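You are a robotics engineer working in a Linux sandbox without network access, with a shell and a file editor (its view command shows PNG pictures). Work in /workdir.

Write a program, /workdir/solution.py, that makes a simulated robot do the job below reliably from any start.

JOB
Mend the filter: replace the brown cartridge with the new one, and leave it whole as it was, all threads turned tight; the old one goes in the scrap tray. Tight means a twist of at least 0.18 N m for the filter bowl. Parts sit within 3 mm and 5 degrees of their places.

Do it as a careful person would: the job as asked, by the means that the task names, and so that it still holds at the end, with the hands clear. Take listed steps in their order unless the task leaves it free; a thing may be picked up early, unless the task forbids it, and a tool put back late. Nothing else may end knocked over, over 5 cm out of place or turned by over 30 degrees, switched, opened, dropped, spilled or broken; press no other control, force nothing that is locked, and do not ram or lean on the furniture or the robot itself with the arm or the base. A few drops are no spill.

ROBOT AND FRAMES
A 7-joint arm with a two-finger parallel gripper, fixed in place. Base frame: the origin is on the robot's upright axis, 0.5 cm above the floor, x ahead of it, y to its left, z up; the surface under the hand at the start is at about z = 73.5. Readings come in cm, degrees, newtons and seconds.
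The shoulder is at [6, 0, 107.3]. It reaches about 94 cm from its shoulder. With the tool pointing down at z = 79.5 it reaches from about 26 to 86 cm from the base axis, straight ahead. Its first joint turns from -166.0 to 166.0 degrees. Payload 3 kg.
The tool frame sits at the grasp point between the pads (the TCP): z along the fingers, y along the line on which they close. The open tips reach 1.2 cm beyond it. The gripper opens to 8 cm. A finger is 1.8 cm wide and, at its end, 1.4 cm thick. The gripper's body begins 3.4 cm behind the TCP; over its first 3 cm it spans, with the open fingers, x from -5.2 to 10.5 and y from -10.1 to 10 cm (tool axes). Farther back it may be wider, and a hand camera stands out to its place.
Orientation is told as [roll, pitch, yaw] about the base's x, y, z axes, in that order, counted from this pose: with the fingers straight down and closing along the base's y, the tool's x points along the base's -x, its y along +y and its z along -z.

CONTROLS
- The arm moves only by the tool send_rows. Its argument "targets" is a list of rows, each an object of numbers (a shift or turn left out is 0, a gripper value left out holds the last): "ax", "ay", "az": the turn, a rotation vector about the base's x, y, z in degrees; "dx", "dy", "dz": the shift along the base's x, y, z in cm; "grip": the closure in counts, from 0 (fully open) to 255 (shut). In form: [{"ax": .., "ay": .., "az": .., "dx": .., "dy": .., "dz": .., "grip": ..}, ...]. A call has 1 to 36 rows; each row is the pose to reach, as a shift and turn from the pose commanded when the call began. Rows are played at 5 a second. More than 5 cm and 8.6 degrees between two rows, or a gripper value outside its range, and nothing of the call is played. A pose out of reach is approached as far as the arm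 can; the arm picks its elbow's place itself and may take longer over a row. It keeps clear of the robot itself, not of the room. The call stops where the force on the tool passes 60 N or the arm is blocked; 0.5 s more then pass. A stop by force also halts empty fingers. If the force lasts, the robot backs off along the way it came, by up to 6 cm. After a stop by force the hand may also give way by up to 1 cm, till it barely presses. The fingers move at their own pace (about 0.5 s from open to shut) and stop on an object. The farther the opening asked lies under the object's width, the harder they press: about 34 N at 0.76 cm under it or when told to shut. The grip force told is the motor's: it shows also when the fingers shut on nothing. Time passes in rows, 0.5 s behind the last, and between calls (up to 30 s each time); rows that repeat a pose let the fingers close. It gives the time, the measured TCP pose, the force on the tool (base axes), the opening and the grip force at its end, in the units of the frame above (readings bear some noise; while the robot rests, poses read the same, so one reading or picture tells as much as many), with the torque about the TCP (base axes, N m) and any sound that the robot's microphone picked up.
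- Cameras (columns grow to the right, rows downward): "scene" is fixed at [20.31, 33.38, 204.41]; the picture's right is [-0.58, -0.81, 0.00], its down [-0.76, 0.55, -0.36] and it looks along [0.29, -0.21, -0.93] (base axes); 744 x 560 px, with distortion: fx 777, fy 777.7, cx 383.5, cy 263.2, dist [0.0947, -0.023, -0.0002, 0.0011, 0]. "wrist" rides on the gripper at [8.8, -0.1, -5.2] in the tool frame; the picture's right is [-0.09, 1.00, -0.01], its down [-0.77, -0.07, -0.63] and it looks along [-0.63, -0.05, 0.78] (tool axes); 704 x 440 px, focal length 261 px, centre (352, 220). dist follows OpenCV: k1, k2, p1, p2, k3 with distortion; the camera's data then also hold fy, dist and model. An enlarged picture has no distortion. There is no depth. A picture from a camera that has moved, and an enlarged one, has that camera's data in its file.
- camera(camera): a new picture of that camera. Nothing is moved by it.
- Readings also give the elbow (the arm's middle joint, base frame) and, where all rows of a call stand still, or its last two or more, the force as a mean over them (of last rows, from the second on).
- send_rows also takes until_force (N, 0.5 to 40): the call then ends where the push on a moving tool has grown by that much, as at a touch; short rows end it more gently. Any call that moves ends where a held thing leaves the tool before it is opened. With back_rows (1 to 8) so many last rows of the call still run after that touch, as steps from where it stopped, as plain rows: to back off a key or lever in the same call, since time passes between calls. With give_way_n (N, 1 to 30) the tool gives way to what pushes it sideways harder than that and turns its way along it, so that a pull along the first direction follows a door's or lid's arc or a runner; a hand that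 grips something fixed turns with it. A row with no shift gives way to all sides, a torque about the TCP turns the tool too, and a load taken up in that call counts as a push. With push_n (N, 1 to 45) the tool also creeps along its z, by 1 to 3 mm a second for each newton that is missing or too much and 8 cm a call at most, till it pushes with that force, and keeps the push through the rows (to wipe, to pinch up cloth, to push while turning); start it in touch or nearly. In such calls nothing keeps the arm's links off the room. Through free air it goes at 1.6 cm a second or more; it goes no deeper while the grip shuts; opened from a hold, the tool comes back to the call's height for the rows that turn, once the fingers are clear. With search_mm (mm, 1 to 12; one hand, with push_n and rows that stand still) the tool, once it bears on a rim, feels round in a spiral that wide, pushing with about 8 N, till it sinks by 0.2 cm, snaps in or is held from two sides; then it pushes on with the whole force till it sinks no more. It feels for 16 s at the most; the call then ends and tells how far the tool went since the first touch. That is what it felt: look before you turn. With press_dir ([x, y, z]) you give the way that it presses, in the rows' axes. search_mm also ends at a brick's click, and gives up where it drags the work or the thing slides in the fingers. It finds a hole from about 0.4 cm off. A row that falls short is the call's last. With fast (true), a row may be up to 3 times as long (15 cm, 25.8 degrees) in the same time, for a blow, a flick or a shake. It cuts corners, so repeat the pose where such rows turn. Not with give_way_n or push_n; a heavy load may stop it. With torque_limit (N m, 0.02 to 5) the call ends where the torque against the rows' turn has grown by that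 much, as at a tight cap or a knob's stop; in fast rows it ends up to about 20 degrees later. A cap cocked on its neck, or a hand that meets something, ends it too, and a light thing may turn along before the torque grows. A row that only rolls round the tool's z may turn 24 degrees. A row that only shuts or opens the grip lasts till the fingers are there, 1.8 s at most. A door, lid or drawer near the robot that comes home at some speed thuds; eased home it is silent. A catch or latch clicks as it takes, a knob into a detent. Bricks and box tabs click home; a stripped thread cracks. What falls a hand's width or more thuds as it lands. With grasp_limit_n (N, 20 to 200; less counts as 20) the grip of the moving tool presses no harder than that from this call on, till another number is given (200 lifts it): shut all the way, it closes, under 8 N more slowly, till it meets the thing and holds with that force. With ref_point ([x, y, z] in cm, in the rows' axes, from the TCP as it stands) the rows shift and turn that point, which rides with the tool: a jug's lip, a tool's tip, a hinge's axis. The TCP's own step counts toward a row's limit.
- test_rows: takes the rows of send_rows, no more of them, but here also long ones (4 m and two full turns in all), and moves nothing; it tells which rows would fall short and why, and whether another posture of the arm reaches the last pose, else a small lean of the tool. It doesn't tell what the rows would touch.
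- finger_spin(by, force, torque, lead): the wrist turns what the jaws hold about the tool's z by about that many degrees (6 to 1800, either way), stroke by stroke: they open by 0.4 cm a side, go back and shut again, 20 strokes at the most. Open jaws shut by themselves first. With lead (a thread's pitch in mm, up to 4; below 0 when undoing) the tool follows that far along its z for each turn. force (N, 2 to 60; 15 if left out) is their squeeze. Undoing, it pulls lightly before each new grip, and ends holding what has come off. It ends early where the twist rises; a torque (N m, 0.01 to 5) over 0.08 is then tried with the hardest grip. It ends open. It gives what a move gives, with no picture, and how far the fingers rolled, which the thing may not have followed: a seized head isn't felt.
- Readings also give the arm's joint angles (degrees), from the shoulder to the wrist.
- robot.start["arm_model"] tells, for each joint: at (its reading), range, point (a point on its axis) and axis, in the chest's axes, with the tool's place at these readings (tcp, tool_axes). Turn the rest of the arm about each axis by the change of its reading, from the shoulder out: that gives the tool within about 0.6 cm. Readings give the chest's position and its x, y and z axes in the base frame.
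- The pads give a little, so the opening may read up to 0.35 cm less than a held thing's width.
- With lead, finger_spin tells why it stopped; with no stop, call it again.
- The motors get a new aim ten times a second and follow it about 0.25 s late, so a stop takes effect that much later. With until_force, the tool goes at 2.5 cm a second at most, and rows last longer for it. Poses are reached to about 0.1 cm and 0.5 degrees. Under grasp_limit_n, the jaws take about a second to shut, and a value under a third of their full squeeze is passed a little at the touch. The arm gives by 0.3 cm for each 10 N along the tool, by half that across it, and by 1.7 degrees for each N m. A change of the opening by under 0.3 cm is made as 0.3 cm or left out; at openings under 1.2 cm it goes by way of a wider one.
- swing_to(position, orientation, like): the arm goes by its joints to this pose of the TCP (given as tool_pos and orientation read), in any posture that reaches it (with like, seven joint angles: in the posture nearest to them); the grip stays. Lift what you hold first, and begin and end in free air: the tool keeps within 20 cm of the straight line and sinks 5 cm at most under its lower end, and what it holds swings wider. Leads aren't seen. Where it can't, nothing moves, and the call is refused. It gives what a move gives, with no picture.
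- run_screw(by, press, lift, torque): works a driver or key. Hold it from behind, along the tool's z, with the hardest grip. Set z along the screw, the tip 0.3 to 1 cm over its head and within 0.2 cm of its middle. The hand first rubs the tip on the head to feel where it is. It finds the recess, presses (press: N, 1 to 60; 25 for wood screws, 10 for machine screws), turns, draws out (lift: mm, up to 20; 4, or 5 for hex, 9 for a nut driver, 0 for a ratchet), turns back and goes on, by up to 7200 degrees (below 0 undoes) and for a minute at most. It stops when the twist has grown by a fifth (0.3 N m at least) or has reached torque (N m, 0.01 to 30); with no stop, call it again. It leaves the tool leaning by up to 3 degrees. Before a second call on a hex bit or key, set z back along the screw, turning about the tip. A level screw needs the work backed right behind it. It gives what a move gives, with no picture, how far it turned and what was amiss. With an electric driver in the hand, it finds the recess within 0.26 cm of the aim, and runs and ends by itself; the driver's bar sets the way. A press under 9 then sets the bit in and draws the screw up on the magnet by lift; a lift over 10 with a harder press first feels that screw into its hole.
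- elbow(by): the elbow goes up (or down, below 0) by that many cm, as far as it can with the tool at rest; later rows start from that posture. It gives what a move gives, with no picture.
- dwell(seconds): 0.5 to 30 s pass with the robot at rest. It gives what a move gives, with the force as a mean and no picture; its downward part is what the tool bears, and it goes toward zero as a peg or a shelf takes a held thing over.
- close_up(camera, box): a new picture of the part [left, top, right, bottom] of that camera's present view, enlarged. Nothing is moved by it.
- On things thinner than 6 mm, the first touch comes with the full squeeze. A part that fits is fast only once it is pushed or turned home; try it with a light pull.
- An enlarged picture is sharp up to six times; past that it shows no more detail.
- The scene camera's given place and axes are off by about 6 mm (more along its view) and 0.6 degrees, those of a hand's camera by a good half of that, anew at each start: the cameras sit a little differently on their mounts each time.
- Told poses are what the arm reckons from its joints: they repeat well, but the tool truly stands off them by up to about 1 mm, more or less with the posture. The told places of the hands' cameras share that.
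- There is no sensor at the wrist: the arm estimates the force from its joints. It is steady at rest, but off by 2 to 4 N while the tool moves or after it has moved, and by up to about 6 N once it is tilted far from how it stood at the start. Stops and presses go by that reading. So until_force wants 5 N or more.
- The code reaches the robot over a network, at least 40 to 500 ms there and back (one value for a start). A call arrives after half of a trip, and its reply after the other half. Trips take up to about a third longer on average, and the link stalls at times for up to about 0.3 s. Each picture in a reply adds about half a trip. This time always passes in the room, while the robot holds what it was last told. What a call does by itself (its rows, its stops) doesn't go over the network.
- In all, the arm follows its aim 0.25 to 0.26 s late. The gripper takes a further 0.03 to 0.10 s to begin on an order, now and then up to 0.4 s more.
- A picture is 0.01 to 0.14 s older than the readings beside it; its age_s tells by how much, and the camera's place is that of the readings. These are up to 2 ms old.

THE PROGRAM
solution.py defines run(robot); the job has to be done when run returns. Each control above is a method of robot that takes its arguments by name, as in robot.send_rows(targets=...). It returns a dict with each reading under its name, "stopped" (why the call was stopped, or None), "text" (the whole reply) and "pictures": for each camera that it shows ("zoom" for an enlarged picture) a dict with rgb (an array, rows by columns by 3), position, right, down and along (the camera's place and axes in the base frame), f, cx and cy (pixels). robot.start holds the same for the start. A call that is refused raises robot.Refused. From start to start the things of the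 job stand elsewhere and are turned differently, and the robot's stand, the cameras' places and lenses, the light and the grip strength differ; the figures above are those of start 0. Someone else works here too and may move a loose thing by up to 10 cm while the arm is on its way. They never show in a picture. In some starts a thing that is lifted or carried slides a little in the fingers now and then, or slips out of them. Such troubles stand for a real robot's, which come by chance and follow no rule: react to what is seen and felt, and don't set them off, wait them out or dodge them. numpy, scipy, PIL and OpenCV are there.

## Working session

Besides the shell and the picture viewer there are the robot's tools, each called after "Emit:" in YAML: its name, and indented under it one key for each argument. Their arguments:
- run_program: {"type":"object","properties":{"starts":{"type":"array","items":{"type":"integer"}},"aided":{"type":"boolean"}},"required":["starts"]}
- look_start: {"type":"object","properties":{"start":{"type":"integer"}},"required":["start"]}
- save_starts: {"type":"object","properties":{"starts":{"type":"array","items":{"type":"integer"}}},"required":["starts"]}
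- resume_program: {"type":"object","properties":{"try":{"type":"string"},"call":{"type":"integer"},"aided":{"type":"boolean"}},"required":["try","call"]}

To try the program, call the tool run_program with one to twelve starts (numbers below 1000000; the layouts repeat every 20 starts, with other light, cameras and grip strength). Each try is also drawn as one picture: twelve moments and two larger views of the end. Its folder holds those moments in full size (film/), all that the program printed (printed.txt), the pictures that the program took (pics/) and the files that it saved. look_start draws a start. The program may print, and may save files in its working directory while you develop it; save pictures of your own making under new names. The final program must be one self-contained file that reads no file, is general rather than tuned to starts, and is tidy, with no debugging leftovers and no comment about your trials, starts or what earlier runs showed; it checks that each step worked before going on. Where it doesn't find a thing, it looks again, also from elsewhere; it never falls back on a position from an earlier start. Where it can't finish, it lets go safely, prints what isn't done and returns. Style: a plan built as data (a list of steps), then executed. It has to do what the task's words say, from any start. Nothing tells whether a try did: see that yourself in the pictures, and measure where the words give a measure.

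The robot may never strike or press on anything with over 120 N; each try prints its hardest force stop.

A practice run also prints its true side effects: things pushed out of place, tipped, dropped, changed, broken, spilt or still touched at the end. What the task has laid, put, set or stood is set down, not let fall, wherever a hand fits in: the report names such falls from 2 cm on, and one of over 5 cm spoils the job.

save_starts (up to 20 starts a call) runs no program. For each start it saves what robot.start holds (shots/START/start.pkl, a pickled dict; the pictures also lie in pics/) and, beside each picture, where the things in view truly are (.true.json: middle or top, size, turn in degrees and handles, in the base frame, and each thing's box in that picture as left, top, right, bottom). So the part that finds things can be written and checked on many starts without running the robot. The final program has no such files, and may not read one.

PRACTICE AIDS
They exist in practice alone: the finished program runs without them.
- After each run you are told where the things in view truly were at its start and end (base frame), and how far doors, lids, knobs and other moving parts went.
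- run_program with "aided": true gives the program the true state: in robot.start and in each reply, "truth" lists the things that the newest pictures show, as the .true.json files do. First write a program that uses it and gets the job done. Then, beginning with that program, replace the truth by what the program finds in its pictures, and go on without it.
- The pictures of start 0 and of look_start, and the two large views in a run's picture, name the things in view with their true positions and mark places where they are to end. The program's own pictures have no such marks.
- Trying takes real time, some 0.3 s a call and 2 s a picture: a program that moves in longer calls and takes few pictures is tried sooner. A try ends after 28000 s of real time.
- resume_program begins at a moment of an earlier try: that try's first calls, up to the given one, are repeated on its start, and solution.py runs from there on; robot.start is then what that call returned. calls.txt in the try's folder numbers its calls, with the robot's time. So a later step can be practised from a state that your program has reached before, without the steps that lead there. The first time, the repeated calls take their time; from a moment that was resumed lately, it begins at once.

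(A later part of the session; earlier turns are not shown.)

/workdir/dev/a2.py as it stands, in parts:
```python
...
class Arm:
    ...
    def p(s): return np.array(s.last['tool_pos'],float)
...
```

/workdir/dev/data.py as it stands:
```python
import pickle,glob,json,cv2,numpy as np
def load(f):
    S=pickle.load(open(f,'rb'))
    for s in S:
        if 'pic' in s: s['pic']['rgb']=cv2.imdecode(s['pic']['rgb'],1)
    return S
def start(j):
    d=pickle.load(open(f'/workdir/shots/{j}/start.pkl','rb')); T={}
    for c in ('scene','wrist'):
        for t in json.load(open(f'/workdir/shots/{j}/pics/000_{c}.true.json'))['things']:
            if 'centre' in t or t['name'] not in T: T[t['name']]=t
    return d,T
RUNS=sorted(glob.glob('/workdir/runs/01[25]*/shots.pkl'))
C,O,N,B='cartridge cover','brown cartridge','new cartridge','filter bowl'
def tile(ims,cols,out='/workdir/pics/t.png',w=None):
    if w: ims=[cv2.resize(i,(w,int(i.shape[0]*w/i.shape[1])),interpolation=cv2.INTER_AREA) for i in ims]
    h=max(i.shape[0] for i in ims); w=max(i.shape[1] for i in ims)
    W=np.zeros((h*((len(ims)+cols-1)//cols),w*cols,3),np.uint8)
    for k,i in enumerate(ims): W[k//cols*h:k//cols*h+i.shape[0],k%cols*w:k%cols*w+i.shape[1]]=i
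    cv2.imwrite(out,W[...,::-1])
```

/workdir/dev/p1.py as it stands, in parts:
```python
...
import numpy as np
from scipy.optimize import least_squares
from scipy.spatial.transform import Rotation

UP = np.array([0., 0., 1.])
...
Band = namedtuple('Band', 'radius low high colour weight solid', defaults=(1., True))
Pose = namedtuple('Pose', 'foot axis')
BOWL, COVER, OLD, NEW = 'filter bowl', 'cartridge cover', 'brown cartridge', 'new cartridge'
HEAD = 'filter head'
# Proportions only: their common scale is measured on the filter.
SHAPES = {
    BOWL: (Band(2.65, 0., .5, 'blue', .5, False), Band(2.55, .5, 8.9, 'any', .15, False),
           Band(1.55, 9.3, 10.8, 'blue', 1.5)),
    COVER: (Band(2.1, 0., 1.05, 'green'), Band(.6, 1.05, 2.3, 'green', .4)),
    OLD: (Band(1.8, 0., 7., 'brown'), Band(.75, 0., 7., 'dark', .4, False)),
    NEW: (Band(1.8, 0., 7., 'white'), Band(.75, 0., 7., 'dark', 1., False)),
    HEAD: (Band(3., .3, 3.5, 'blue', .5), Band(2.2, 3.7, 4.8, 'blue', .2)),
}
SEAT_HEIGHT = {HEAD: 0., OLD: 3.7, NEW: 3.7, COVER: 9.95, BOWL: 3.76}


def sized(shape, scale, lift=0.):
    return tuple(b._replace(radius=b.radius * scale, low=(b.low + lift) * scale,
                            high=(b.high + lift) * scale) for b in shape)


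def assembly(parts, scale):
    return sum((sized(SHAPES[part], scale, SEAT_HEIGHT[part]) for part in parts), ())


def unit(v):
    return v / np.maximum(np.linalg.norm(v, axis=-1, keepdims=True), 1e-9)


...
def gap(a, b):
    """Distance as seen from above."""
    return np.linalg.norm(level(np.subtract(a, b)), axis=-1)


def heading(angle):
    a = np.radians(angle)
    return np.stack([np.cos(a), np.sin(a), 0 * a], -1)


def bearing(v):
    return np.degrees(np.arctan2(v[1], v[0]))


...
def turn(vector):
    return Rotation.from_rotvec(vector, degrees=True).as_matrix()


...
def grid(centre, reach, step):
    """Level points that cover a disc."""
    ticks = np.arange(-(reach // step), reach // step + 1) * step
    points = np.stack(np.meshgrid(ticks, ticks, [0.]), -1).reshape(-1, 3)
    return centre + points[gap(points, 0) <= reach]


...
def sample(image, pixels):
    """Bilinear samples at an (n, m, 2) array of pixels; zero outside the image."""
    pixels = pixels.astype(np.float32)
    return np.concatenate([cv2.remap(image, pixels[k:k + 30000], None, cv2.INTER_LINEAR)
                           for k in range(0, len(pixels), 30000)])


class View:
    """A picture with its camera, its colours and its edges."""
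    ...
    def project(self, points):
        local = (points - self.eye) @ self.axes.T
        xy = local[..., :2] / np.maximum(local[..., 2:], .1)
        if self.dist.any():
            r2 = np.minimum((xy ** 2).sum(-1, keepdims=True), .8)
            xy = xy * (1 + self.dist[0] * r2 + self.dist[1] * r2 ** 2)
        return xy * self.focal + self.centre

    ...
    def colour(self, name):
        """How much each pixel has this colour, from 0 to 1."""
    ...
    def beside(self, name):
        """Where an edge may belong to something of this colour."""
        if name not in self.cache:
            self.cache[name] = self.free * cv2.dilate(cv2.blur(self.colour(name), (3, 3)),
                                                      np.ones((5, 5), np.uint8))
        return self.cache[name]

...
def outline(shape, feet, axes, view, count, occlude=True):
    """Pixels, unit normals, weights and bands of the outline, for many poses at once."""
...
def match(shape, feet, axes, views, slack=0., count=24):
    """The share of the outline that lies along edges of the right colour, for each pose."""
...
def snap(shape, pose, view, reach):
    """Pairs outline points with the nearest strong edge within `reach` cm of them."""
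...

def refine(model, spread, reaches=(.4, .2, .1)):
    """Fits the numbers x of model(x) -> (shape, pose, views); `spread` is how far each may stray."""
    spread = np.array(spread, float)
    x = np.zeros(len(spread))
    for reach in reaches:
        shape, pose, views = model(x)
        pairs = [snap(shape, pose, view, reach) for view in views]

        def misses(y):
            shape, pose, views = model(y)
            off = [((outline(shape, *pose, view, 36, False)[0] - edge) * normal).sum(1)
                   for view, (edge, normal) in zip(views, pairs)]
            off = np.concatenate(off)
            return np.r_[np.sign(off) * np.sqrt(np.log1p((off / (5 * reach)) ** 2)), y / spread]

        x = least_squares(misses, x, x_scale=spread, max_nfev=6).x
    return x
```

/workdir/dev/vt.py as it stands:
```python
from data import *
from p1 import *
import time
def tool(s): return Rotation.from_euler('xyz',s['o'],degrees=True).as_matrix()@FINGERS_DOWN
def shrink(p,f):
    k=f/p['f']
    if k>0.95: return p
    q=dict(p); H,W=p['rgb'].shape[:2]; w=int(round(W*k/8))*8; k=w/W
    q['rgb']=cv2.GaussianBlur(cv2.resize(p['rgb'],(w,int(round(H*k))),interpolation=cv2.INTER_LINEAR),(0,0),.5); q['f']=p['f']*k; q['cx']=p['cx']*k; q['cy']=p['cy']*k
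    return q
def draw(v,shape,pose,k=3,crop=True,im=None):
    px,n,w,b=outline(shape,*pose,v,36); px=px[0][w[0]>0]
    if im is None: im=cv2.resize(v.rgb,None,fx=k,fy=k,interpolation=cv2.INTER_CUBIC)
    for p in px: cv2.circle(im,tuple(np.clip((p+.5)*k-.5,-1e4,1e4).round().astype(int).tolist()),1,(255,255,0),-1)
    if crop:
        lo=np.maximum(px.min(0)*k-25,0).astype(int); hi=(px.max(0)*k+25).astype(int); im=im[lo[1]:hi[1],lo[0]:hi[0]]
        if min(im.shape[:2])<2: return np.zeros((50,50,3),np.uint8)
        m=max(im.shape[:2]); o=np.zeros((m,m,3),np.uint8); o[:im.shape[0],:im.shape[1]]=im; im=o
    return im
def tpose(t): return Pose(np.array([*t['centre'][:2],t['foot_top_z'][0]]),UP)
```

```bash
cd /workdir/dev && python3 - <<'EOF'
s=open('p1.py').read()
a=s.index("SHAPES = {"); b=s.index("def sized")
s=s[:a]+'''SHAPES = {
    BOWL: (Band(1.56, 9.3, 10.74, 'blue', 1.5), Band(2.66, .05, .4, 'blue', .5, False),
           Band(2.57, .4, 8.9, 'any', .15, False)),
    COVER: (Band(2.09, 0., 1.02, 'green'), Band(.62, 1.1, 2.3, 'green', .4)),
    OLD: (Band(1.8, 0., 7., 'brown'), Band(.72, 0., 7., 'dark', .4, False)),
    NEW: (Band(1.8, 0., 7., 'white'), Band(.72, 0., 7., 'dark', 1., False)),
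    HEAD: (Band(3.15, .3, 3.55, 'blue', .7), Band(2.22, 3.75, 4.85, 'blue', .2)),
}
LENGTH = {BOWL: 10.8, COVER: 2.3, OLD: 7., NEW: 7., HEAD: 5.4}
SEAT_HEIGHT = {BOWL: 3.77, COVER: 10., OLD: 3.7, NEW: 3.7, HEAD: 0.}


'''+s[b:]
s+='''

def settle(shape, pose, views, spread, tilt=0.):
    """The pose near `pose` that fits the pictures best, and its score."""
    middle = max(b.high for b in shape) / 2

    def moved(x):
        axis = turn(x[3:]) @ pose.axis if tilt else pose.axis
        return Pose(pose.foot + x[:3] + middle * (pose.axis - axis), axis)

    best = moved(refine(lambda x: (shape, moved(x), views), list(spread) + [tilt] * 3 * (tilt > 0)))
    return match(shape, *best, views)[0], best


def search(shape, feet, axes, views, step, rise=.05, tilt=0., tries=4):
    """The best of many poses, which lie about `step` apart, and its score."""
    axes = np.broadcast_to(axes, feet.shape)
    middles = feet + axes * (shape[0].low + shape[0].high) / 2
    hint = sum(sample(cv2.dilate(view.beside(shape[0].colour), np.ones((15, 15), np.uint8)),
                      view.project(middles[:, None]))[:, 0] for view in views) > .5
    if len(feet) > 1000:
        feet, axes, middles = feet[hint], axes[hint], middles[hint]
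    if not len(feet):
        return 0., None
    scores = match(shape, feet, axes, views, step / 2, 12)
    results = []
    while len(results) < tries and scores.max() > -1:
        k = scores.argmax()
        results.append(settle(shape, Pose(feet[k], axes[k]), views, (.5, .5, rise), tilt))
        scores[(np.linalg.norm(middles - middles[k], axis=1) < 3 * step) & (axes @ axes[k] > .9)] = -1
    return max(results, key=lambda result: result[0])
'''
open('p1.py','w').write(s)
EOF
cat > t3.py <<'EOF'
from vt import *
sh=assembly([BOWL,COVER,OLD,HEAD],1.07)
g=grid(np.array([6,0,73.5]),88,.7); g=g[gap(g,[6,0,0])>35]
for j in range(40):
    d,T=start(j); o=''
    F=next((T[k]['centre'] for k in(B,C,O) if k in T),None)
    for c in('scene','wrist'):
        t=time.time(); v=View(d['pictures'][c]); m,p=search(sh,g,UP,[v],.7,rise=.5)
        e=gap(p.foot,F) if p is not None and F else -1
        m2=search(sh,g[gap(g,F)>5],UP,[v],.7,rise=.5)[0] if F else m
        o+='  %s %.2f err %5.1f other %.2f %.1fs'%(c,m,e,m2,time.time()-t)
    print(j,o)
EOF
OMP_NUM_THREADS=1 python3 t3.py
```

```text
0   scene 0.44 err   1.3 other 0.10 0.4s  wrist 0.33 err   1.6 other 0.18 0.3s
1   scene 0.62 err   0.6 other 0.22 0.4s  wrist 0.62 err   0.6 other 0.14 0.3s
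2   scene 0.49 err   0.4 other 0.13 0.3s  wrist 0.31 err   0.3 other 0.13 0.3s
3   scene 0.48 err   1.8 other 0.19 0.3s  wrist 0.53 err   1.8 other 0.13 0.3s
4   scene 0.59 err   1.0 other 0.14 0.4s  wrist 0.55 err   0.8 other 0.15 0.3s
5   scene 0.64 err   0.9 other 0.19 0.3s  wrist 0.49 err   0.6 other 0.12 0.3s
6   scene 0.47 err   0.8 other 0.16 0.3s  wrist 0.39 err   2.0 other 0.15 0.3s
7   scene 0.44 err   0.4 other 0.23 0.4s  wrist 0.54 err   2.1 other 0.13 0.3s
8   scene 0.54 err   1.0 other 0.06 0.3s  wrist 0.54 err   0.5 other 0.13 0.3s
9   scene 0.69 err   0.2 other 0.15 0.3s  wrist 0.54 err   0.6 other 0.14 0.3s
10   scene 0.57 err   1.1 other 0.19 0.4s  wrist 0.49 err   1.6 other 0.19 0.3s
11   scene 0.46 err   2.0 other 0.13 0.3s  wrist 0.50 err   2.7 other 0.15 0.3s
12   scene 0.64 err   0.2 other 0.13 0.4s  wrist 0.53 err   0.9 other 0.19 0.3s
13   scene 0.69 err   0.6 other 0.11 0.3s  wrist 0.56 err   0.2 other 0.20 0.3s
14   scene 0.54 err   0.2 other 0.13 0.3s  wrist 0.33 err   1.1 other 0.14 0.3s
15   scene 0.74 err   1.2 other 0.13 0.3s  wrist 0.56 err   0.2 other 0.19 0.3s
16   scene 0.38 err   1.0 other 0.20 0.3s  wrist 0.57 err   0.7 other 0.16 0.3s
17   scene 0.53 err   1.7 other 0.12 0.3s  wrist 0.53 err   1.9 other 0.16 0.3s
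18   scene 0.57 err   1.1 other 0.24 0.3s  wrist 0.33 err   0.8 other 0.14 0.3s
19   scene 0.46 err   1.4 other 0.16 0.4s  wrist 0.37 err   0.7 other 0.10 0.3s
20   scene 0.40 err   0.1 other 0.11 0.3s  wrist 0.46 err   1.3 other 0.16 0.3s
21   scene 0.64 err   0.4 other 0.15 0.4s  wrist 0.59 err   0.5 other 0.13 0.3s
22   scene 0.61 err   1.7 other 0.14 0.3s  wrist 0.48 err   2.9 other 0.16 0.3s
23   scene 0.43 err   0.8 other 0.19 0.3s  wrist 0.57 err   0.5 other 0.11 0.3s
24   scene 0.60 err   0.7 other 0.21 0.3s  wrist 0.67 err   0.8 other 0.13 0.3s
25   scene 0.60 err   1.3 other 0.12 0.3s  wrist 0.62 err   0.4 other 0.16 0.3s
26   scene 0.62 err   2.1 other 0.17 0.5s  wrist 0.47 err   0.3 other 0.15 0.4s
27   scene 0.57 err   2.3 other 0.23 0.4s  wrist 0.52 err   0.3 other 0.11 0.3s
28   scene 0.55 err   0.4 other 0.11 0.3s  wrist 0.55 err   0.4 other 0.14 0.3s
29   scene 0.68 err   0.7 other 0.14 0.3s  wrist 0.61 err   1.0 other 0.13 0.3s
30   scene 0.59 err   1.8 other 0.21 0.4s  wrist 0.50 err   1.3 other 0.10 0.3s
31   scene 0.46 err   0.4 other 0.14 0.4s  wrist 0.47 err   0.3 other 0.10 0.3s
32   scene 0.62 err   0.3 other 0.20 0.3s  wrist 0.58 err   0.9 other 0.15 0.3s
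33   scene 0.64 err   1.2 other 0.21 0.4s  wrist 0.57 err   0.2 other 0.10 0.3s
34   scene 0.44 err   1.6 other 0.16 0.4s  wrist 0.33 err   1.3 other 0.13 0.4s
35   scene 0.66 err   0.8 other 0.14 0.4s  wrist 0.13 err  16.9 other 0.13 0.3s
36   scene 0.64 err   0.6 other 0.17 0.3s  wrist 0.58 err   0.8 other 0.17 0.3s
37   scene 0.56 err   0.8 other 0.19 0.3s  wrist 0.42 err   1.7 other 0.12 0.3s
38   scene 0.61 err   0.5 other 0.14 0.3s  wrist 0.58 err   1.5 other 0.14 0.3s
39   scene 0.53 err   1.2 other 0.14 0.3s  wrist 0.09 err  13.4 other 0.09 0.3s
```

```bash
cd /workdir/dev && cat > t4.py <<'EOF'
from vt import *
np.set_printoptions(precision=2,suppress=True,linewidth=200)
cams=pickle.load(open('cams.pkl','rb'))
for f in RUNS:
    A=load(f); S=[s for s in A if 'pic' in s]; v0=View(S[0]['pic']); T=S[0]['T']; sc=T[B]['size'][2]/10.8; tz=T[N]['foot_top_z'][0]; F=np.array([*T[B]['centre'][:2],tz])
    top=[s for s in A if s['tag']=='touch'][0]['p'][2]-1.22
    def mk(s):
        v=View(shrink(s['pic'],S[0]['pic']['f']),v0.cast); v.e0,v.a0,v.tool=v.eye,v.axes,tool(s); return v
    sv=[mk(S[0]),mk(S[2])]; cal=[mk(s) for s in S if s['tag']=='cal']
    m,p=search(assembly([BOWL,COVER,OLD,HEAD],1.07),grid(F*[1,1,0]+[1,1,73.5],5,.5),UP,sv,.5,rise=1)
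    def fit(views,foot,s0,c0,top=None,reaches=(.6,.3,.15,.1)):
        def un(x):
            s=s0+x[3]; ft=foot+x[:3]
            if top: ft[2]=top-14.57*s
            return ft,s,c0+x[4:]
        def model(x):
            ft,s,c=un(x)
            for v in views: v.eye=v.e0+v.tool@c[:3]; v.axes=turn(c[3:])@v.a0
            return assembly([BOWL,COVER,OLD,HEAD],s),Pose(ft,UP),views
        x=refine(model,[1,1,1,.05]+[.3]*6,reaches); sh,p,_=model(x)
        return un(x)+(np.array([match(sh,*p,[v])[0] for v in views]),)
    t=time.time()
    ft,s,c,m=fit(sv+cal[1:2],p.foot,1.07,np.zeros(6)); o='%s rough %s top %.2f s %.3f'%(f[14:25],(ft-F)[:2],ft[2]+14.57*s-T[B]['foot_top_z'][1],s-sc)
    ft,s,c,m=fit(sv+[cal[1]]+cal[3:],ft,s,0*c); o+=' | %s top %.2f'%((ft-F)[:2],ft[2]+14.57*s-T[B]['foot_top_z'][1])
    c[2]-=top-(ft[2]+14.57*s)
    ft,s,c,m=fit(sv+[cal[1]]+cal[3:],ft,s,c,top,(.2,.1))
    print(o,'|',ft-F,'%.3f'%(s-sc),c-cams[f],m.min().round(2),round(time.time()-t,1))
    g=grid(F,32,.5); g=g[gap(g,F)>5]; t=time.time(); sh=sized(SHAPES[NEW],s); o=''
    sv.append(View(S[1]['pic']))
    for vs in(sv[:1],sv[1:2],sv[:2],sv[2:]):
        m,p=search(sh,g,UP,vs,.5); m2,_=search(sh,g[gap(g,T[N]['centre'])>3],UP,vs,.5); o+=' [%.2f e%.1f o%.2f]'%(m,gap(p.foot,T[N]['centre']),m2)
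    print('        NEW',o,round(time.time()-t,1))
EOF
OMP_NUM_THREADS=1 python3 t4.py
```

```text
012_start0/ rough [-0.93 -0.31] top 0.68 s 0.033 | [-0.85 -0.38] top -0.25 | [-0.86 -0.39 -0.01] -0.004 [ 0.83  0.03 -0.57  0.1   0.36 -0.02] 0.01 0.8
        NEW  [0.87 e0.9 o0.63] [0.87 e0.8 o0.44] [0.87 e0.9 o0.31] [0.43 e15.9 o0.43] 2.5
012_start1/ rough [0.08 0.  ] top 0.11 s -0.011 | [-0.09 -0.  ] top 0.19 | [-0.09 -0.    0.06] -0.005 [ 0.03 -0.04  0.06 -0.03 -0.08 -0.25] 0.6 0.8
        NEW  [0.89 e0.1 o0.38] [0.92 e0.0 o0.52] [0.90 e0.1 o0.30] [0.84 e0.4 o0.31] 2.4
012_start15 rough [ 0.47 -0.21] top -0.27 s -0.006 | [ 0.14 -0.11] top -0.31 | [ 0.07 -0.09 -0.11] -0.005 [-0.09 -0.16  0.16  0.07 -0.11 -0.09] 0.46 0.8
        NEW  [0.83 e0.1 o0.55] [0.28 e14.3 o0.28] [0.55 e0.1 o0.34] [0.80 e0.8 o0.42] 2.4
012_start2/ rough [ 0.29 -0.36] top -0.32 s 0.021 | [ 0.06 -0.03] top -0.75 | [ 0.06 -0.03  0.07] -0.007 [-0.04  0.02  0.03 -0.01  0.04 -0.27] 0.44 0.8
        NEW  [0.84 e0.1 o0.46] [0.84 e0.0 o0.48] [0.84 e0.1 o0.27] [0.91 e0.2 o0.45] 2.5
012_start3/ rough [0.29 0.08] top -0.39 s -0.022 | [-0.  0.] top -0.44 | [-0.01 -0.02  0.11] -0.006 [-0.03 -0.05 -0.06 -0.06 -0.04  0.08] 0.49 0.8
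        NEW  [0.91 e0.2 o0.39] [0.89 e0.2 o0.45] [0.90 e0.1 o0.27] [0.81 e1.3 o0.39] 2.5
012_start4/ rough [-0.07 -0.66] top 0.09 s -0.008 | [-0.1  -0.49] top -0.30 | [-0.13 -0.47  0.01] 0.000 [ 0.44  0.28 -0.21 -0.08  0.74 -0.08] 0.07 0.8
        NEW  [0.58 e34.3 o0.58] [0.79 e0.4 o0.57] [0.58 e0.5 o0.29] [0.82 e1.4 o0.31] 2.4
015_start10 rough [ 0.09 -0.42] top -0.42 s -0.010 | [ 0.06 -0.2 ] top -0.47 | [ 0.06 -0.16  0.01] -0.004 [-0.08 -0.11  0.06  0.04 -0.07 -0.26] 0.38 0.8
        NEW  [0.85 e0.3 o0.39] [0.80 e0.2 o0.47] [0.82 e0.2 o0.26] [0.90 e0.2 o0.51] 2.4
015_start12 rough [ 0.3  -0.65] top 0.60 s -0.007 | [ 0.21 -0.54] top 0.59 | [ 0.18 -0.52  0.3 ] -0.014 [ 0.71 -0.13  0.03  0.73  0.43 -0.45] 0.08 0.8
        NEW  [0.87 e0.9 o0.58] [0.88 e0.6 o0.63] [0.86 e0.7 o0.29] [0.82 e1.0 o0.50] 2.3
015_start13 rough [-0.3  -0.09] top -0.06 s 0.004 | [-0.13 -0.06] top -0.11 | [-0.1  -0.07  0.07] -0.000 [ 0.23  0.16 -0.07  0.21  0.32 -0.19] 0.25 0.8
        NEW  [0.78 e0.4 o0.47] [0.87 e0.2 o0.39] [0.83 e0.3 o0.29] [0.72 e0.9 o0.43] 2.3
015_start14 rough [ 0.01 -0.34] top -0.05 s -0.004 | [ 0.   -0.06] top 0.01 | [ 0.   -0.06 -0.01] -0.001 [-0.02 -0.06 -0.07 -0.01 -0.04 -0.  ] 0.5 0.8
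        NEW  [0.79 e0.1 o0.29] [0.85 e0.1 o0.27] [0.82 e0.1 o0.19] [0.90 e0.5 o0.54] 2.4
015_start16 rough [0.19 0.35] top -0.35 s -0.009 | [0.05 0.13] top -0.56 | [ 0.    0.05 -0.  ] -0.003 [-0.06 -0.   -0.   -0.03 -0.06 -0.04] 0.43 0.8
        NEW  [0.84 e0.1 o0.33] [0.87 e0.2 o0.46] [0.85 e0.1 o0.30] [0.74 e1.0 o0.47] 2.3
015_start18 rough [0.2  0.11] top 0.12 s -0.001 | [-0.01  0.  ] top 0.10 | [-0.01  0.    0.1 ] 0.001 [-0.04 -0.02 -0.03  0.01 -0.04  0.05] 0.54 0.8
        NEW  [0.76 e0.2 o0.35] [0.34 e19.4 o0.34] [0.55 e0.1 o0.24] [0.74 e0.5 o0.50] 2.3
015_start19 rough [ 0.71 -0.61] top -0.35 s -0.014 | [ 0.51 -0.47] top -0.62 | [ 0.5  -0.48  0.83] -0.053 [-0.21 -0.09  0.06  0.62 -0.32  0.76] 0.08 0.8
        NEW  [0.71 e1.5 o0.38] [0.70 e1.5 o0.41] [0.69 e1.4 o0.30] [0.75 e1.6 o0.51] 2.3
015_start5/ rough [ 0.05 -0.08] top 0.17 s -0.002 | [ 0.03 -0.01] top 0.08 | [0.04 0.   0.75] -0.058 [ 0.27  0.03  0.15  0.38 -0.04 -0.41] 0.31 0.7
        NEW  [0.75 e0.2 o0.47] [0.76 e0.2 o0.47] [0.75 e0.1 o0.21] [0.82 e0.9 o0.39] 2.3
015_start6/ rough [-1.11 -0.65] top 0.82 s 0.046 | [-1.02 -0.58] top 0.44 | [-0.98 -0.58 -0.16] 0.008 [ 0.36 -0.07  0.1  -0.72  0.11  0.03] 0.01 0.8
        NEW  [0.86 e1.0 o0.35] [0.90 e1.0 o0.44] [0.88 e1.0 o0.25] [0.75 e0.6 o0.39] 2.4
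015_start7/ rough [ 0.05 -0.67] top 0.18 s 0.001 | [ 0.05 -0.28] top 0.21 | [ 0.04 -0.2   0.17] -0.002 [-0.22 -0.12  0.1  -0.18 -0.38  1.02] 0.23 0.7
        NEW  [0.75 e0.4 o0.46] [0.35 e22.0 o0.35] [0.58 e0.3 o0.27] [0.90 e0.5 o0.37] 2.3
015_start8/ rough [ 0.32 -0.49] top 0.27 s -0.017 | [ 0.15 -0.24] top 0.22 | [ 0.11 -0.24  0.29] -0.017 [ 0.13 -0.2   0.07  0.32  0.07 -0.21] 0.15 0.8
        NEW  [0.85 e0.4 o0.39] [0.87 e0.3 o0.39] [0.85 e0.3 o0.28] [0.82 e0.9 o0.40] 2.4
015_start9/ rough [ 0.2  -0.51] top -0.38 s -0.001 | [ 0.18 -0.32] top -0.66 | [ 0.17 -0.28  0.03] -0.007 [ 0.28  0.03 -0.41 -0.04 -0.19 -0.39] 0.11 0.8
        NEW  [0.90 e0.1 o0.55] [0.93 e0.1 o0.52] [0.91 e0.2 o0.33] [0.89 e0.3 o0.52] 2.3
```

```bash
cd /workdir/dev && python3 - <<'EOF'
s=open('p1.py').read()
a=s.index("def refine("); b=s.index("def settle(")
s=s[:a]+'''def refine(model, spread, reaches=(.4, .2, .1), first_pairs=None):
    """Fits the numbers x of model(x) -> (shape, pose, views); `spread` is how far each may stray."""
    spread = np.array(spread, float)
    x = np.zeros(len(spread))

    def misses(y):
        shape, pose, views = model(y * spread)
        return np.concatenate([((outline(shape, *pose, view, 36, False)[0] - edge) * normal).sum(1)
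                               for view, (edge, normal) in zip(views, pairs)])

    for k, reach in enumerate(reaches):
        shape, pose, views = model(x * spread)
        given = first_pairs and k == 0
        pairs = first_pairs if given else [snap(shape, pose, view, reach) for view in views]
        off = misses(x)
        slopes = np.array([misses(x + .01 * e) - off for e in np.eye(len(x))]).T / .01
        step = 0 * x
        for width in np.geomspace(50 if given else 15 * reach, 5 * reach, 8):
            weighted = slopes.T / (width ** 2 + (off + slopes @ step) ** 2)
            step = -np.linalg.solve(weighted @ slopes + np.eye(len(x)), weighted @ off + x)
        x = x + step
    return x * spread


'''+s[b:]
s=s.replace("from scipy.optimize import least_squares\n","")
open('p1.py','w').write(s)
EOF
cat > t4.py <<'EOF'
from vt import *
np.set_printoptions(precision=2,suppress=True,linewidth=200)
cams=pickle.load(open('cams.pkl','rb'))
for f in RUNS:
    A=load(f); S=[s for s in A if 'pic' in s]; v0=View(S[0]['pic']); T=S[0]['T']; sc=T[B]['size'][2]/10.8; tz=T[N]['foot_top_z'][0]; F=np.array([*T[B]['centre'][:2],tz])
    top=[s for s in A if s['tag']=='touch'][0]['p'][2]-1.22
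    def mk(s):
        v=View(shrink(s['pic'],S[0]['pic']['f']),v0.cast); v.e0,v.a0,v.tool=v.eye,v.axes,tool(s); return v
    sv=[mk(S[0]),mk(S[2])]; cal=[mk(s) for s in S if s['tag']=='cal']
    def fit(views,foot,s0,c0,top=None):
        def un(x):
            s=s0+x[3]; ft=foot+x[:3]
            if top: ft[2]=top-14.57*s
            return ft,s,c0+x[4:]
        def model(x):
            ft,s,c=un(x)
            for v in views: v.eye=v.e0+v.tool@c[:3]; v.axes=turn(c[3:])@v.a0
            return assembly([BOWL,COVER,OLD,HEAD],s),Pose(ft,UP),views
        sh,_,_=model(np.zeros(10))
        pairs=[snap(sh,search(sh,grid(foot,2.5,.2),UP,[v],.2,rise=.7)[1],v,.1) for v in views]
        x=refine(model,[1,1,1,.05]+[.3]*6,(.3,.2,.1,.1),pairs); sh,p,_=model(x)
        return un(x)+(np.array([match(sh,*p,[v])[0] for v in views]),)
    t=time.time()
    ft,s,c,m=fit(sv,F*[1,1,0]+[.5,.5,73.5],1.07,np.zeros(6)); o='%s %s top %.2f s %.3f'%(f[14:25],(ft-F)[:2],ft[2]+14.57*s-T[B]['foot_top_z'][1],s-sc)
    ft,s,c,m=fit(sv+cal[1:2],ft,s,0*c); o+=' | top %.2f'%(ft[2]+14.57*s-T[B]['foot_top_z'][1])
    ft,s,c,m=fit(sv+[cal[1]]+cal[3:],ft,s,0*c); o+=' | %s top %.2f'%((ft-F)[:2],ft[2]+14.57*s-T[B]['foot_top_z'][1])
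    ft,s,c,m=fit(sv+[cal[1]]+cal[3:],ft,s,c,top)
    print(o,'|',ft-F,'%.3f'%(s-sc),c-cams[f],m.min().round(2),round(time.time()-t,1))
EOF
OMP_NUM_THREADS=1 python3 t4.py
```

```text
012_start0/ [-0.09 -0.12] top -0.19 s -0.007 | top -0.25 | [-0.02 -0.13] top -0.29 | [-0.02 -0.13 -0.05] -0.002 [-0.07 -0.04 -0.59  0.01  0.03  0.09] 0.54 1.5
012_start1/ [0.08 0.11] top 0.05 s -0.012 | top 0.15 | [-0.09 -0.  ] top 0.16 | [-0.09 -0.    0.06] -0.005 [ 0.03 -0.04  0.06 -0.02 -0.08 -0.25] 0.6 1.3
012_start15 [0.5  0.05] top -0.17 s -0.009 | top -0.27 | [-0.01 -0.06] top -0.32 | [-0.01 -0.06 -0.12] -0.004 [-0.05 -0.08  0.14  0.02 -0.1  -0.16] 0.55 1.3
012_start2/ [0.79 0.25] top -0.76 s -0.009 | top -0.74 | [ 0.06 -0.03] top -0.76 | [ 0.06 -0.03  0.08] -0.007 [-0.05  0.02  0.04 -0.    0.04 -0.29] 0.44 1.3
012_start3/ [-0.02  0.33] top -0.46 s -0.022 | top -0.45 | [-0.01 -0.02] top -0.53 | [-0.01 -0.02  0.09] -0.005 [-0.02 -0.05 -0.07 -0.06 -0.04  0.07] 0.49 1.3
012_start4/ [-0.33  0.15] top 0.11 s -0.012 | top 0.08 | [ 0.1  -0.05] top 0.15 | [ 0.1  -0.05  0.11] -0.007 [-0.47 -0.13  0.26 -0.18 -0.01  0.25] 0.53 1.3
015_start10 [ 0.16 -0.27] top -0.31 s -0.013 | top -0.23 | [ 0.01 -0.05] top -0.44 | [ 0.01 -0.04  0.01] -0.004 [-0.03 -0.01  0.06 -0.01 -0.04 -0.3 ] 0.52 1.3
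015_start12 [-0.07 -0.13] top 0.51 s -0.014 | top 0.59 | [-0.02  0.05] top 0.44 | [-0.02  0.05  0.06] 0.003 [-0.03  0.01 -0.07  0.06 -0.09 -0.1 ] 0.4 1.3
015_start13 [-0.18  0.38] top -0.10 s 0.003 | top -0.07 | [-0.03  0.01] top -0.16 | [-0.03  0.01 -0.01] 0.005 [-0.05 -0.    0.03  0.01 -0.03 -0.13] 0.44 1.3
015_start14 [ 0.15 -0.07] top 0.11 s -0.007 | top 0.01 | [ 0.   -0.06] top 0.02 | [ 0.   -0.06 -0.01] -0.001 [-0.02 -0.06 -0.06 -0.01 -0.04 -0.01] 0.5 1.3
015_start16 [0.26 0.44] top -0.25 s -0.010 | top -0.30 | [-0.01  0.03] top -0.46 | [-0.01  0.03 -0.01] -0.003 [-0.05  0.    0.   -0.05 -0.04  0.01] 0.43 1.3
015_start18 [0.13 0.14] top 0.14 s -0.006 | top 0.16 | [-0.01  0.  ] top 0.07 | [-0.01  0.01  0.1 ] 0.001 [-0.04 -0.02 -0.04 -0.   -0.04  0.07] 0.54 1.3
015_start19 [ 0.44 -0.31] top -0.38 s -0.014 | top -0.45 | [ 0.07 -0.  ] top -0.52 | [0.07 0.   0.15] -0.006 [-0.04  0.04 -0.03  0.02 -0.05 -0.08] 0.51 1.3
015_start5/ [-0.35  0.19] top 0.19 s -0.004 | top 0.17 | [0.02 0.03] top 0.15 | [ 0.03  0.03 -0.09] -0.000 [-0.09 -0.07  0.13 -0.13 -0.05  0.36] 0.5 1.3
015_start6/ [ 0.21 -0.03] top 0.17 s 0.001 | top 0.13 | [-0.08  0.03] top 0.19 | [-0.08  0.03 -0.05] 0.001 [-0.01  0.01  0.13  0.05 -0.09 -0.11] 0.58 1.3
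015_start7/ [ 0.35 -0.54] top 0.22 s -0.002 | top 0.29 | [ 0.08 -0.08] top 0.30 | [ 0.07 -0.08  0.17] -0.002 [-0.29 -0.    0.17 -0.15 -0.39  0.97] 0.52 1.3
015_start8/ [ 0.19 -0.26] top 0.15 s -0.019 | top 0.24 | [ 0.02 -0.  ] top 0.06 | [ 0.02 -0.    0.17] -0.009 [-0.05 -0.03  0.06  0.15 -0.07 -0.31] 0.49 1.3
015_start9/ [0.3  0.28] top -0.31 s -0.004 | top -0.34 | [0.   0.02] top -0.46 | [ 0.    0.02 -0.07] -0.001 [-0.02 -0.    0.02  0.   -0.03 -0.15] 0.46 1.3
```

```bash
cd /workdir/dev && cat >> p1.py <<'EOF'


def find_tray(view, table):
    """The corners of the red tray's rim, or None."""
    red = (view.colour('red') * view.free > .5).astype(np.uint8)
    red = cv2.morphologyEx(red, cv2.MORPH_OPEN, np.ones((5, 5), np.uint8))
    trays = []
    for contour in cv2.findContours(red, cv2.RETR_EXTERNAL, cv2.CHAIN_APPROX_SIMPLE)[0]:
        rays = view.rays(contour[:, 0].astype(float))
        if rays[:, 2].max() > -.15:
            continue
        rim = view.eye + rays * (table + 2.8 - view.eye[2]) / rays[:, 2:]
        box = cv2.minAreaRect(rim[:, :2].astype(np.float32))
        if 9 < min(box[1]) < 19 and 13 < max(box[1]) < 24:
            inside = cv2.drawContours(0 * red, [contour], 0, 1, -1) > 0
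            redness = np.median(view.tint[inside][:, 0] - view.tint[inside][:, 1])
            trays.append((redness, np.c_[cv2.boxPoints(box), [table] * 4]))
    return max(trays, key=lambda tray: tray[0])[1] if trays else None


def find_leaflet(left, right, table):
    """Points on the printed face of the leaflet and its normal, from two views; or None."""
    sift = cv2.SIFT_create(contrastThreshold=.02)
    (keys_a, marks_a), (keys_b, marks_b) = (
        sift.detectAndCompute(cv2.cvtColor(v.rgb, cv2.COLOR_RGB2GRAY), v.free.astype(np.uint8))
        for v in (left, right))
    if min(len(keys_a), len(keys_b)) < 20:
        return None
    pairs = [m for m, n in cv2.BFMatcher().knnMatch(marks_a, marks_b, k=2) if m.distance < .8 * n.distance]
    if len(pairs) < 20:
        return None
    a = left.rays(np.array([keys_a[m.queryIdx].pt for m in pairs]))
    b = right.rays(np.array([keys_b[m.trainIdx].pt for m in pairs]))
    across, base = np.cross(a, b), right.eye - left.eye
    depth = (np.cross(base, b) * across).sum(1) / ((across ** 2).sum(1) + 1e-12)
    points = left.eye + a * depth[:, None]
    points = points[(abs(unit(across) @ base) < .2) & (depth > 10) & (depth < 80) & (points[:, 2] > table + 2)]
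    if len(points) < 15:
        return None
    trios = points[np.random.default_rng(0).integers(len(points), size=(400, 3))]
    normals = unit(np.cross(trios[:, 1] - trios[:, 0], trios[:, 2] - trios[:, 0]))
    on_plane = abs(((points - trios[:, :1]) * normals[:, None]).sum(2)) < .4
    face = points[on_plane[(on_plane.sum(1) * (gap(normals, 0) > .7)).argmax()]]
    if len(face) < 15:
        return None
    normal = np.linalg.svd(face - face.mean(0))[2][2]
    return face, normal * np.sign(normal @ (left.eye - face[0]))
EOF
cat > t5.py <<'EOF'
from vt import *
np.set_printoptions(precision=1,suppress=True,linewidth=200)
def hand_hulls(w):
    h=w/2; out=[]
    for sd in(-1,1):
        rings=[[(x,sd*(h+y),z) for x in(-t,t) for y in(a,b)] for z,t,a,b in((1.3,1.,-.1,1.5),(-1.2,1.,-.1,1.6),(-3.6,1.7,.6,3.2))]
        out+=[np.array(rings[0]+rings[1]),np.array(rings[1]+rings[2])]
    out.append(np.array([(x,y,z) for x in(-3,3) for y in(-10,10) for z in(-3.6,-4.6)]))
    return out
def mask(v,s):
    for h in hand_hulls(s['w']): cv2.fillConvexPoly(v.free,cv2.convexHull(v.project(s['p']+h@tool(s).T).astype(np.int32)),0)
ims=[]
for f in RUNS:
    A=load(f); S=[s for s in A if 'pic' in s]; T=S[0]['T']; tz=T[N]['foot_top_z'][0]; F=np.array([*T[B]['centre'][:2],tz])
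    vs=[View(S[0]['pic']),View(S[2]['pic'])]; mask(vs[0],S[0]); mask(vs[1],S[2])
    r=find_leaflet(*vs,tz); L=T['leaflet']; o=f[14:25]
    if r:
        face,n=r; nt=heading(L['yaw']-90); side=np.cross(UP,nt); ft=np.array(L['centre'])+nt*L['size'][1]/2; ft[2]=tz
        o+=' n%d ang %.1f lean %.1f d %.1f side %s (%.0f) z %s (%.0f)'%(len(face),bearing(-n)-bearing(-nt),np.degrees(np.arcsin(n[2])),(ft-face.mean(0))@n,np.percentile((face-ft)@side,[0,100]),L['size'][0]/2,np.percentile(face[:,2]-tz,[0,100]),L['size'][2])
    vs.append(View(S[1]['pic']))
    for s in S:
        if s['tag'] in('held_old_wide','after '+O,'lost') and s['cam']=='wrist':
            v=View(s['pic'],vs[0].cast); mask(v,s); vs.append(v)
            if len(ims)<12 and (len(ims)%2==0)==(s['tag']!='after '+O): ims.append((v.rgb*(1+.9*(1-v.free[...,None])*[0,1,1])).clip(0,255).astype(np.uint8))
    for v in vs:
        t=find_tray(v,tz); o+=' %.1f'%gap(t.mean(0),T['scrap tray']['centre']) if t is not None else ' -'
    print(o)
tile(ims,3,w=600)
EOF
OMP_NUM_THREADS=1 python3 t5.py
```

```text
Traceback (most recent call last):
  File "/workdir/dev/t5.py", line 16, in <module>
    r=find_leaflet(*vs,tz); L=T['leaflet']; o=f[14:25]
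                              ~^^^^^^^^^^^
KeyError: 'leaflet'
```

View /workdir/pics/t.png

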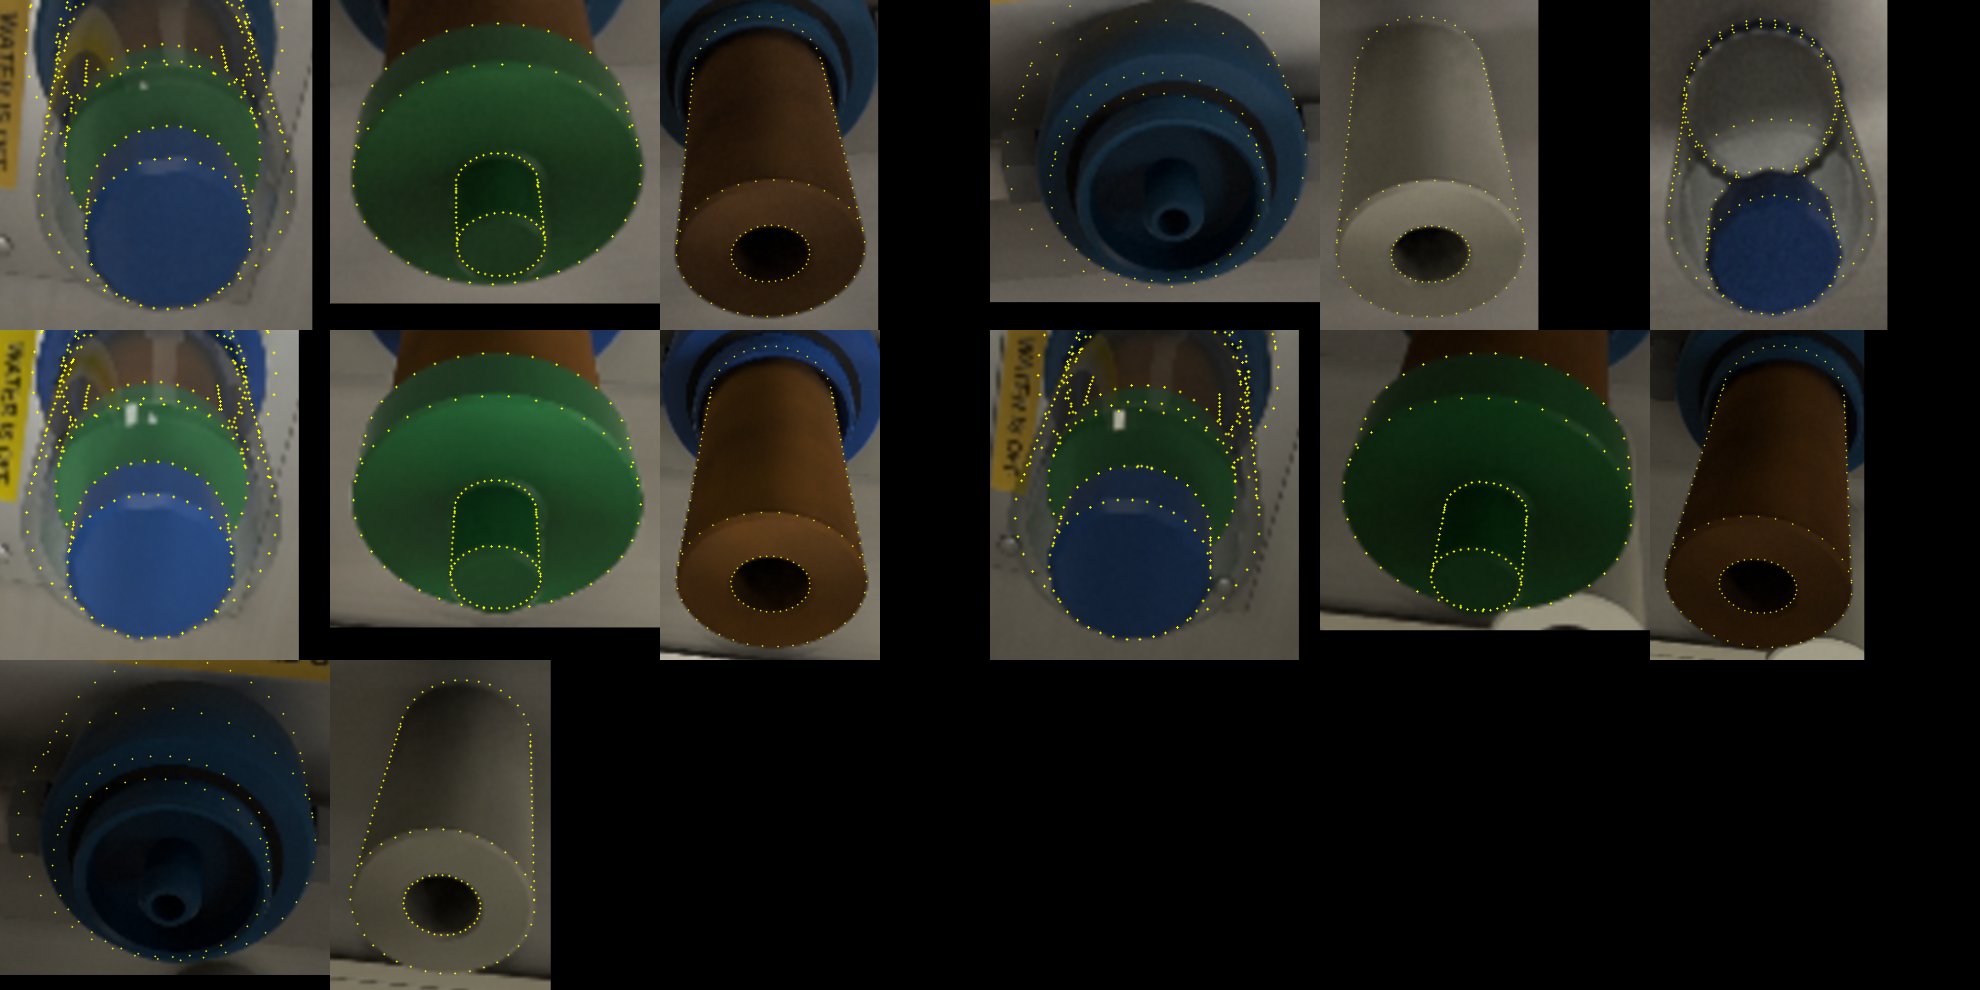

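```bash
cd /workdir/dev && python3 - <<'EOF'
s=open('t5.py').read()
s=s.replace("L=T['leaflet']; o=f[14:25]","L=S[-1]['T'].get('leaflet'); o=f[14:25]; T=S[-1]['T']; T['scrap tray'].setdefault('centre',T['scrap tray'].get('top'))")
s=s.replace("    if r:\n","    if r and (not L or 'centre' not in L): o+=' n%d notruth lean %.1f'%(len(r[0]),np.degrees(np.arcsin(r[1][2])))\n    elif r:\n")
open('t5.py','w').write(s)
EOF
OMP_NUM_THREADS=1 python3 t5.py
```

```text
012_start0/ n85 ang -0.3 lean 29.9 d -0.3 side [-20.4   8.1] (21) z [ 2.8 23.2] (26) 0.5 0.5 0.6 0.8 0.3 2.3
012_start1/ n43 ang -1.0 lean 30.9 d -0.7 side [-18.9   5.9] (21) z [ 3.7 19.7] (26) 0.1 0.2 0.6 3.6
012_start15 n41 ang 0.2 lean 30.2 d -0.1 side [-20.7  19.2] (21) z [ 3.1 17.8] (26) 0.3 0.5 0.6 0.8 0.6 2.7
012_start2/ n52 ang 1.3 lean 30.3 d 0.6 side [-53.   12.7] (20) z [ 2.5 22.4] (25) 0.7 1.3 - 1.3 0.3
012_start3/ n40 ang 0.8 lean 29.5 d 0.2 side [-14.5  16.4] (21) z [ 2.3 23.6] (26) 0.6 0.8 - 0.7 0.1
012_start4/ n100 ang -1.0 lean 29.4 d -0.7 side [-22.    8.2] (22) z [ 2.9 25.7] (27) 0.5 0.5 1.1 0.4 0.3
015_start10 n67 ang -1.0 lean 29.7 d -0.1 side [-14.7  21.4] (21) z [ 2.1 24.7] (26) 0.4 0.8 4.4 1.0 0.4
015_start12 n119 ang 0.3 lean 29.8 d -1.0 side [-19.7  19. ] (20) z [ 2.2 25.6] (25) 0.2 0.2 0.5 0.2 0.2 - 0.1
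015_start13 n30 ang -0.1 lean 29.4 d -0.3 side [-12.6  18.1] (20) z [ 2.1 22.4] (25) 0.6 0.7 - 0.3 0.3
015_start14 n47 ang -0.6 lean 29.5 d -0.3 side [-19.9   8.4] (22) z [ 4.2 25.5] (27) 0.3 0.6 - 0.4 0.4 6.1
015_start16 n75 ang 0.5 lean 29.9 d 0.1 side [-16.8  11.3] (21) z [ 3.3 25.2] (27) 0.1 0.4 - 0.7 0.3
015_start18 n53 ang -0.4 lean 29.9 d -0.6 side [-3.1 21.5] (21) z [ 2.9 19.4] (27) 0.3 0.5 0.2 0.4 0.1
015_start19 n69 ang -1.2 lean 29.2 d 0.5 side [-15.7  14.2] (21) z [ 2.2 21.7] (26) 0.5 0.6 - 0.8 0.6
015_start5/ n40 ang -0.2 lean 29.5 d -0.7 side [-13.5  17.3] (20) z [ 2.5 25. ] (25) 0.8 0.9 - 0.7 0.3
015_start6/ n75 ang 0.1 lean 30.1 d -0.3 side [-18.8  18.6] (20) z [ 2.  21.2] (25) 0.5 0.6 - 0.2 0.1
015_start7/ n31 ang -1.1 lean 29.4 d -0.3 side [-16.4  13.1] (22) z [ 5.  25.5] (28) 0.8 0.8 1.5 0.6 0.8
015_start8/ n90 ang -0.0 lean 29.3 d -0.5 side [-19.2  16.8] (21) z [ 2.9 24.7] (26) 0.2 0.3 - 0.4 0.4
015_start9/ n56 ang 0.7 lean 29.9 d 0.2 side [-19.  19.] (22) z [ 3.5 24.2] (28) 0.4 0.3 - 0.3 0.3
```

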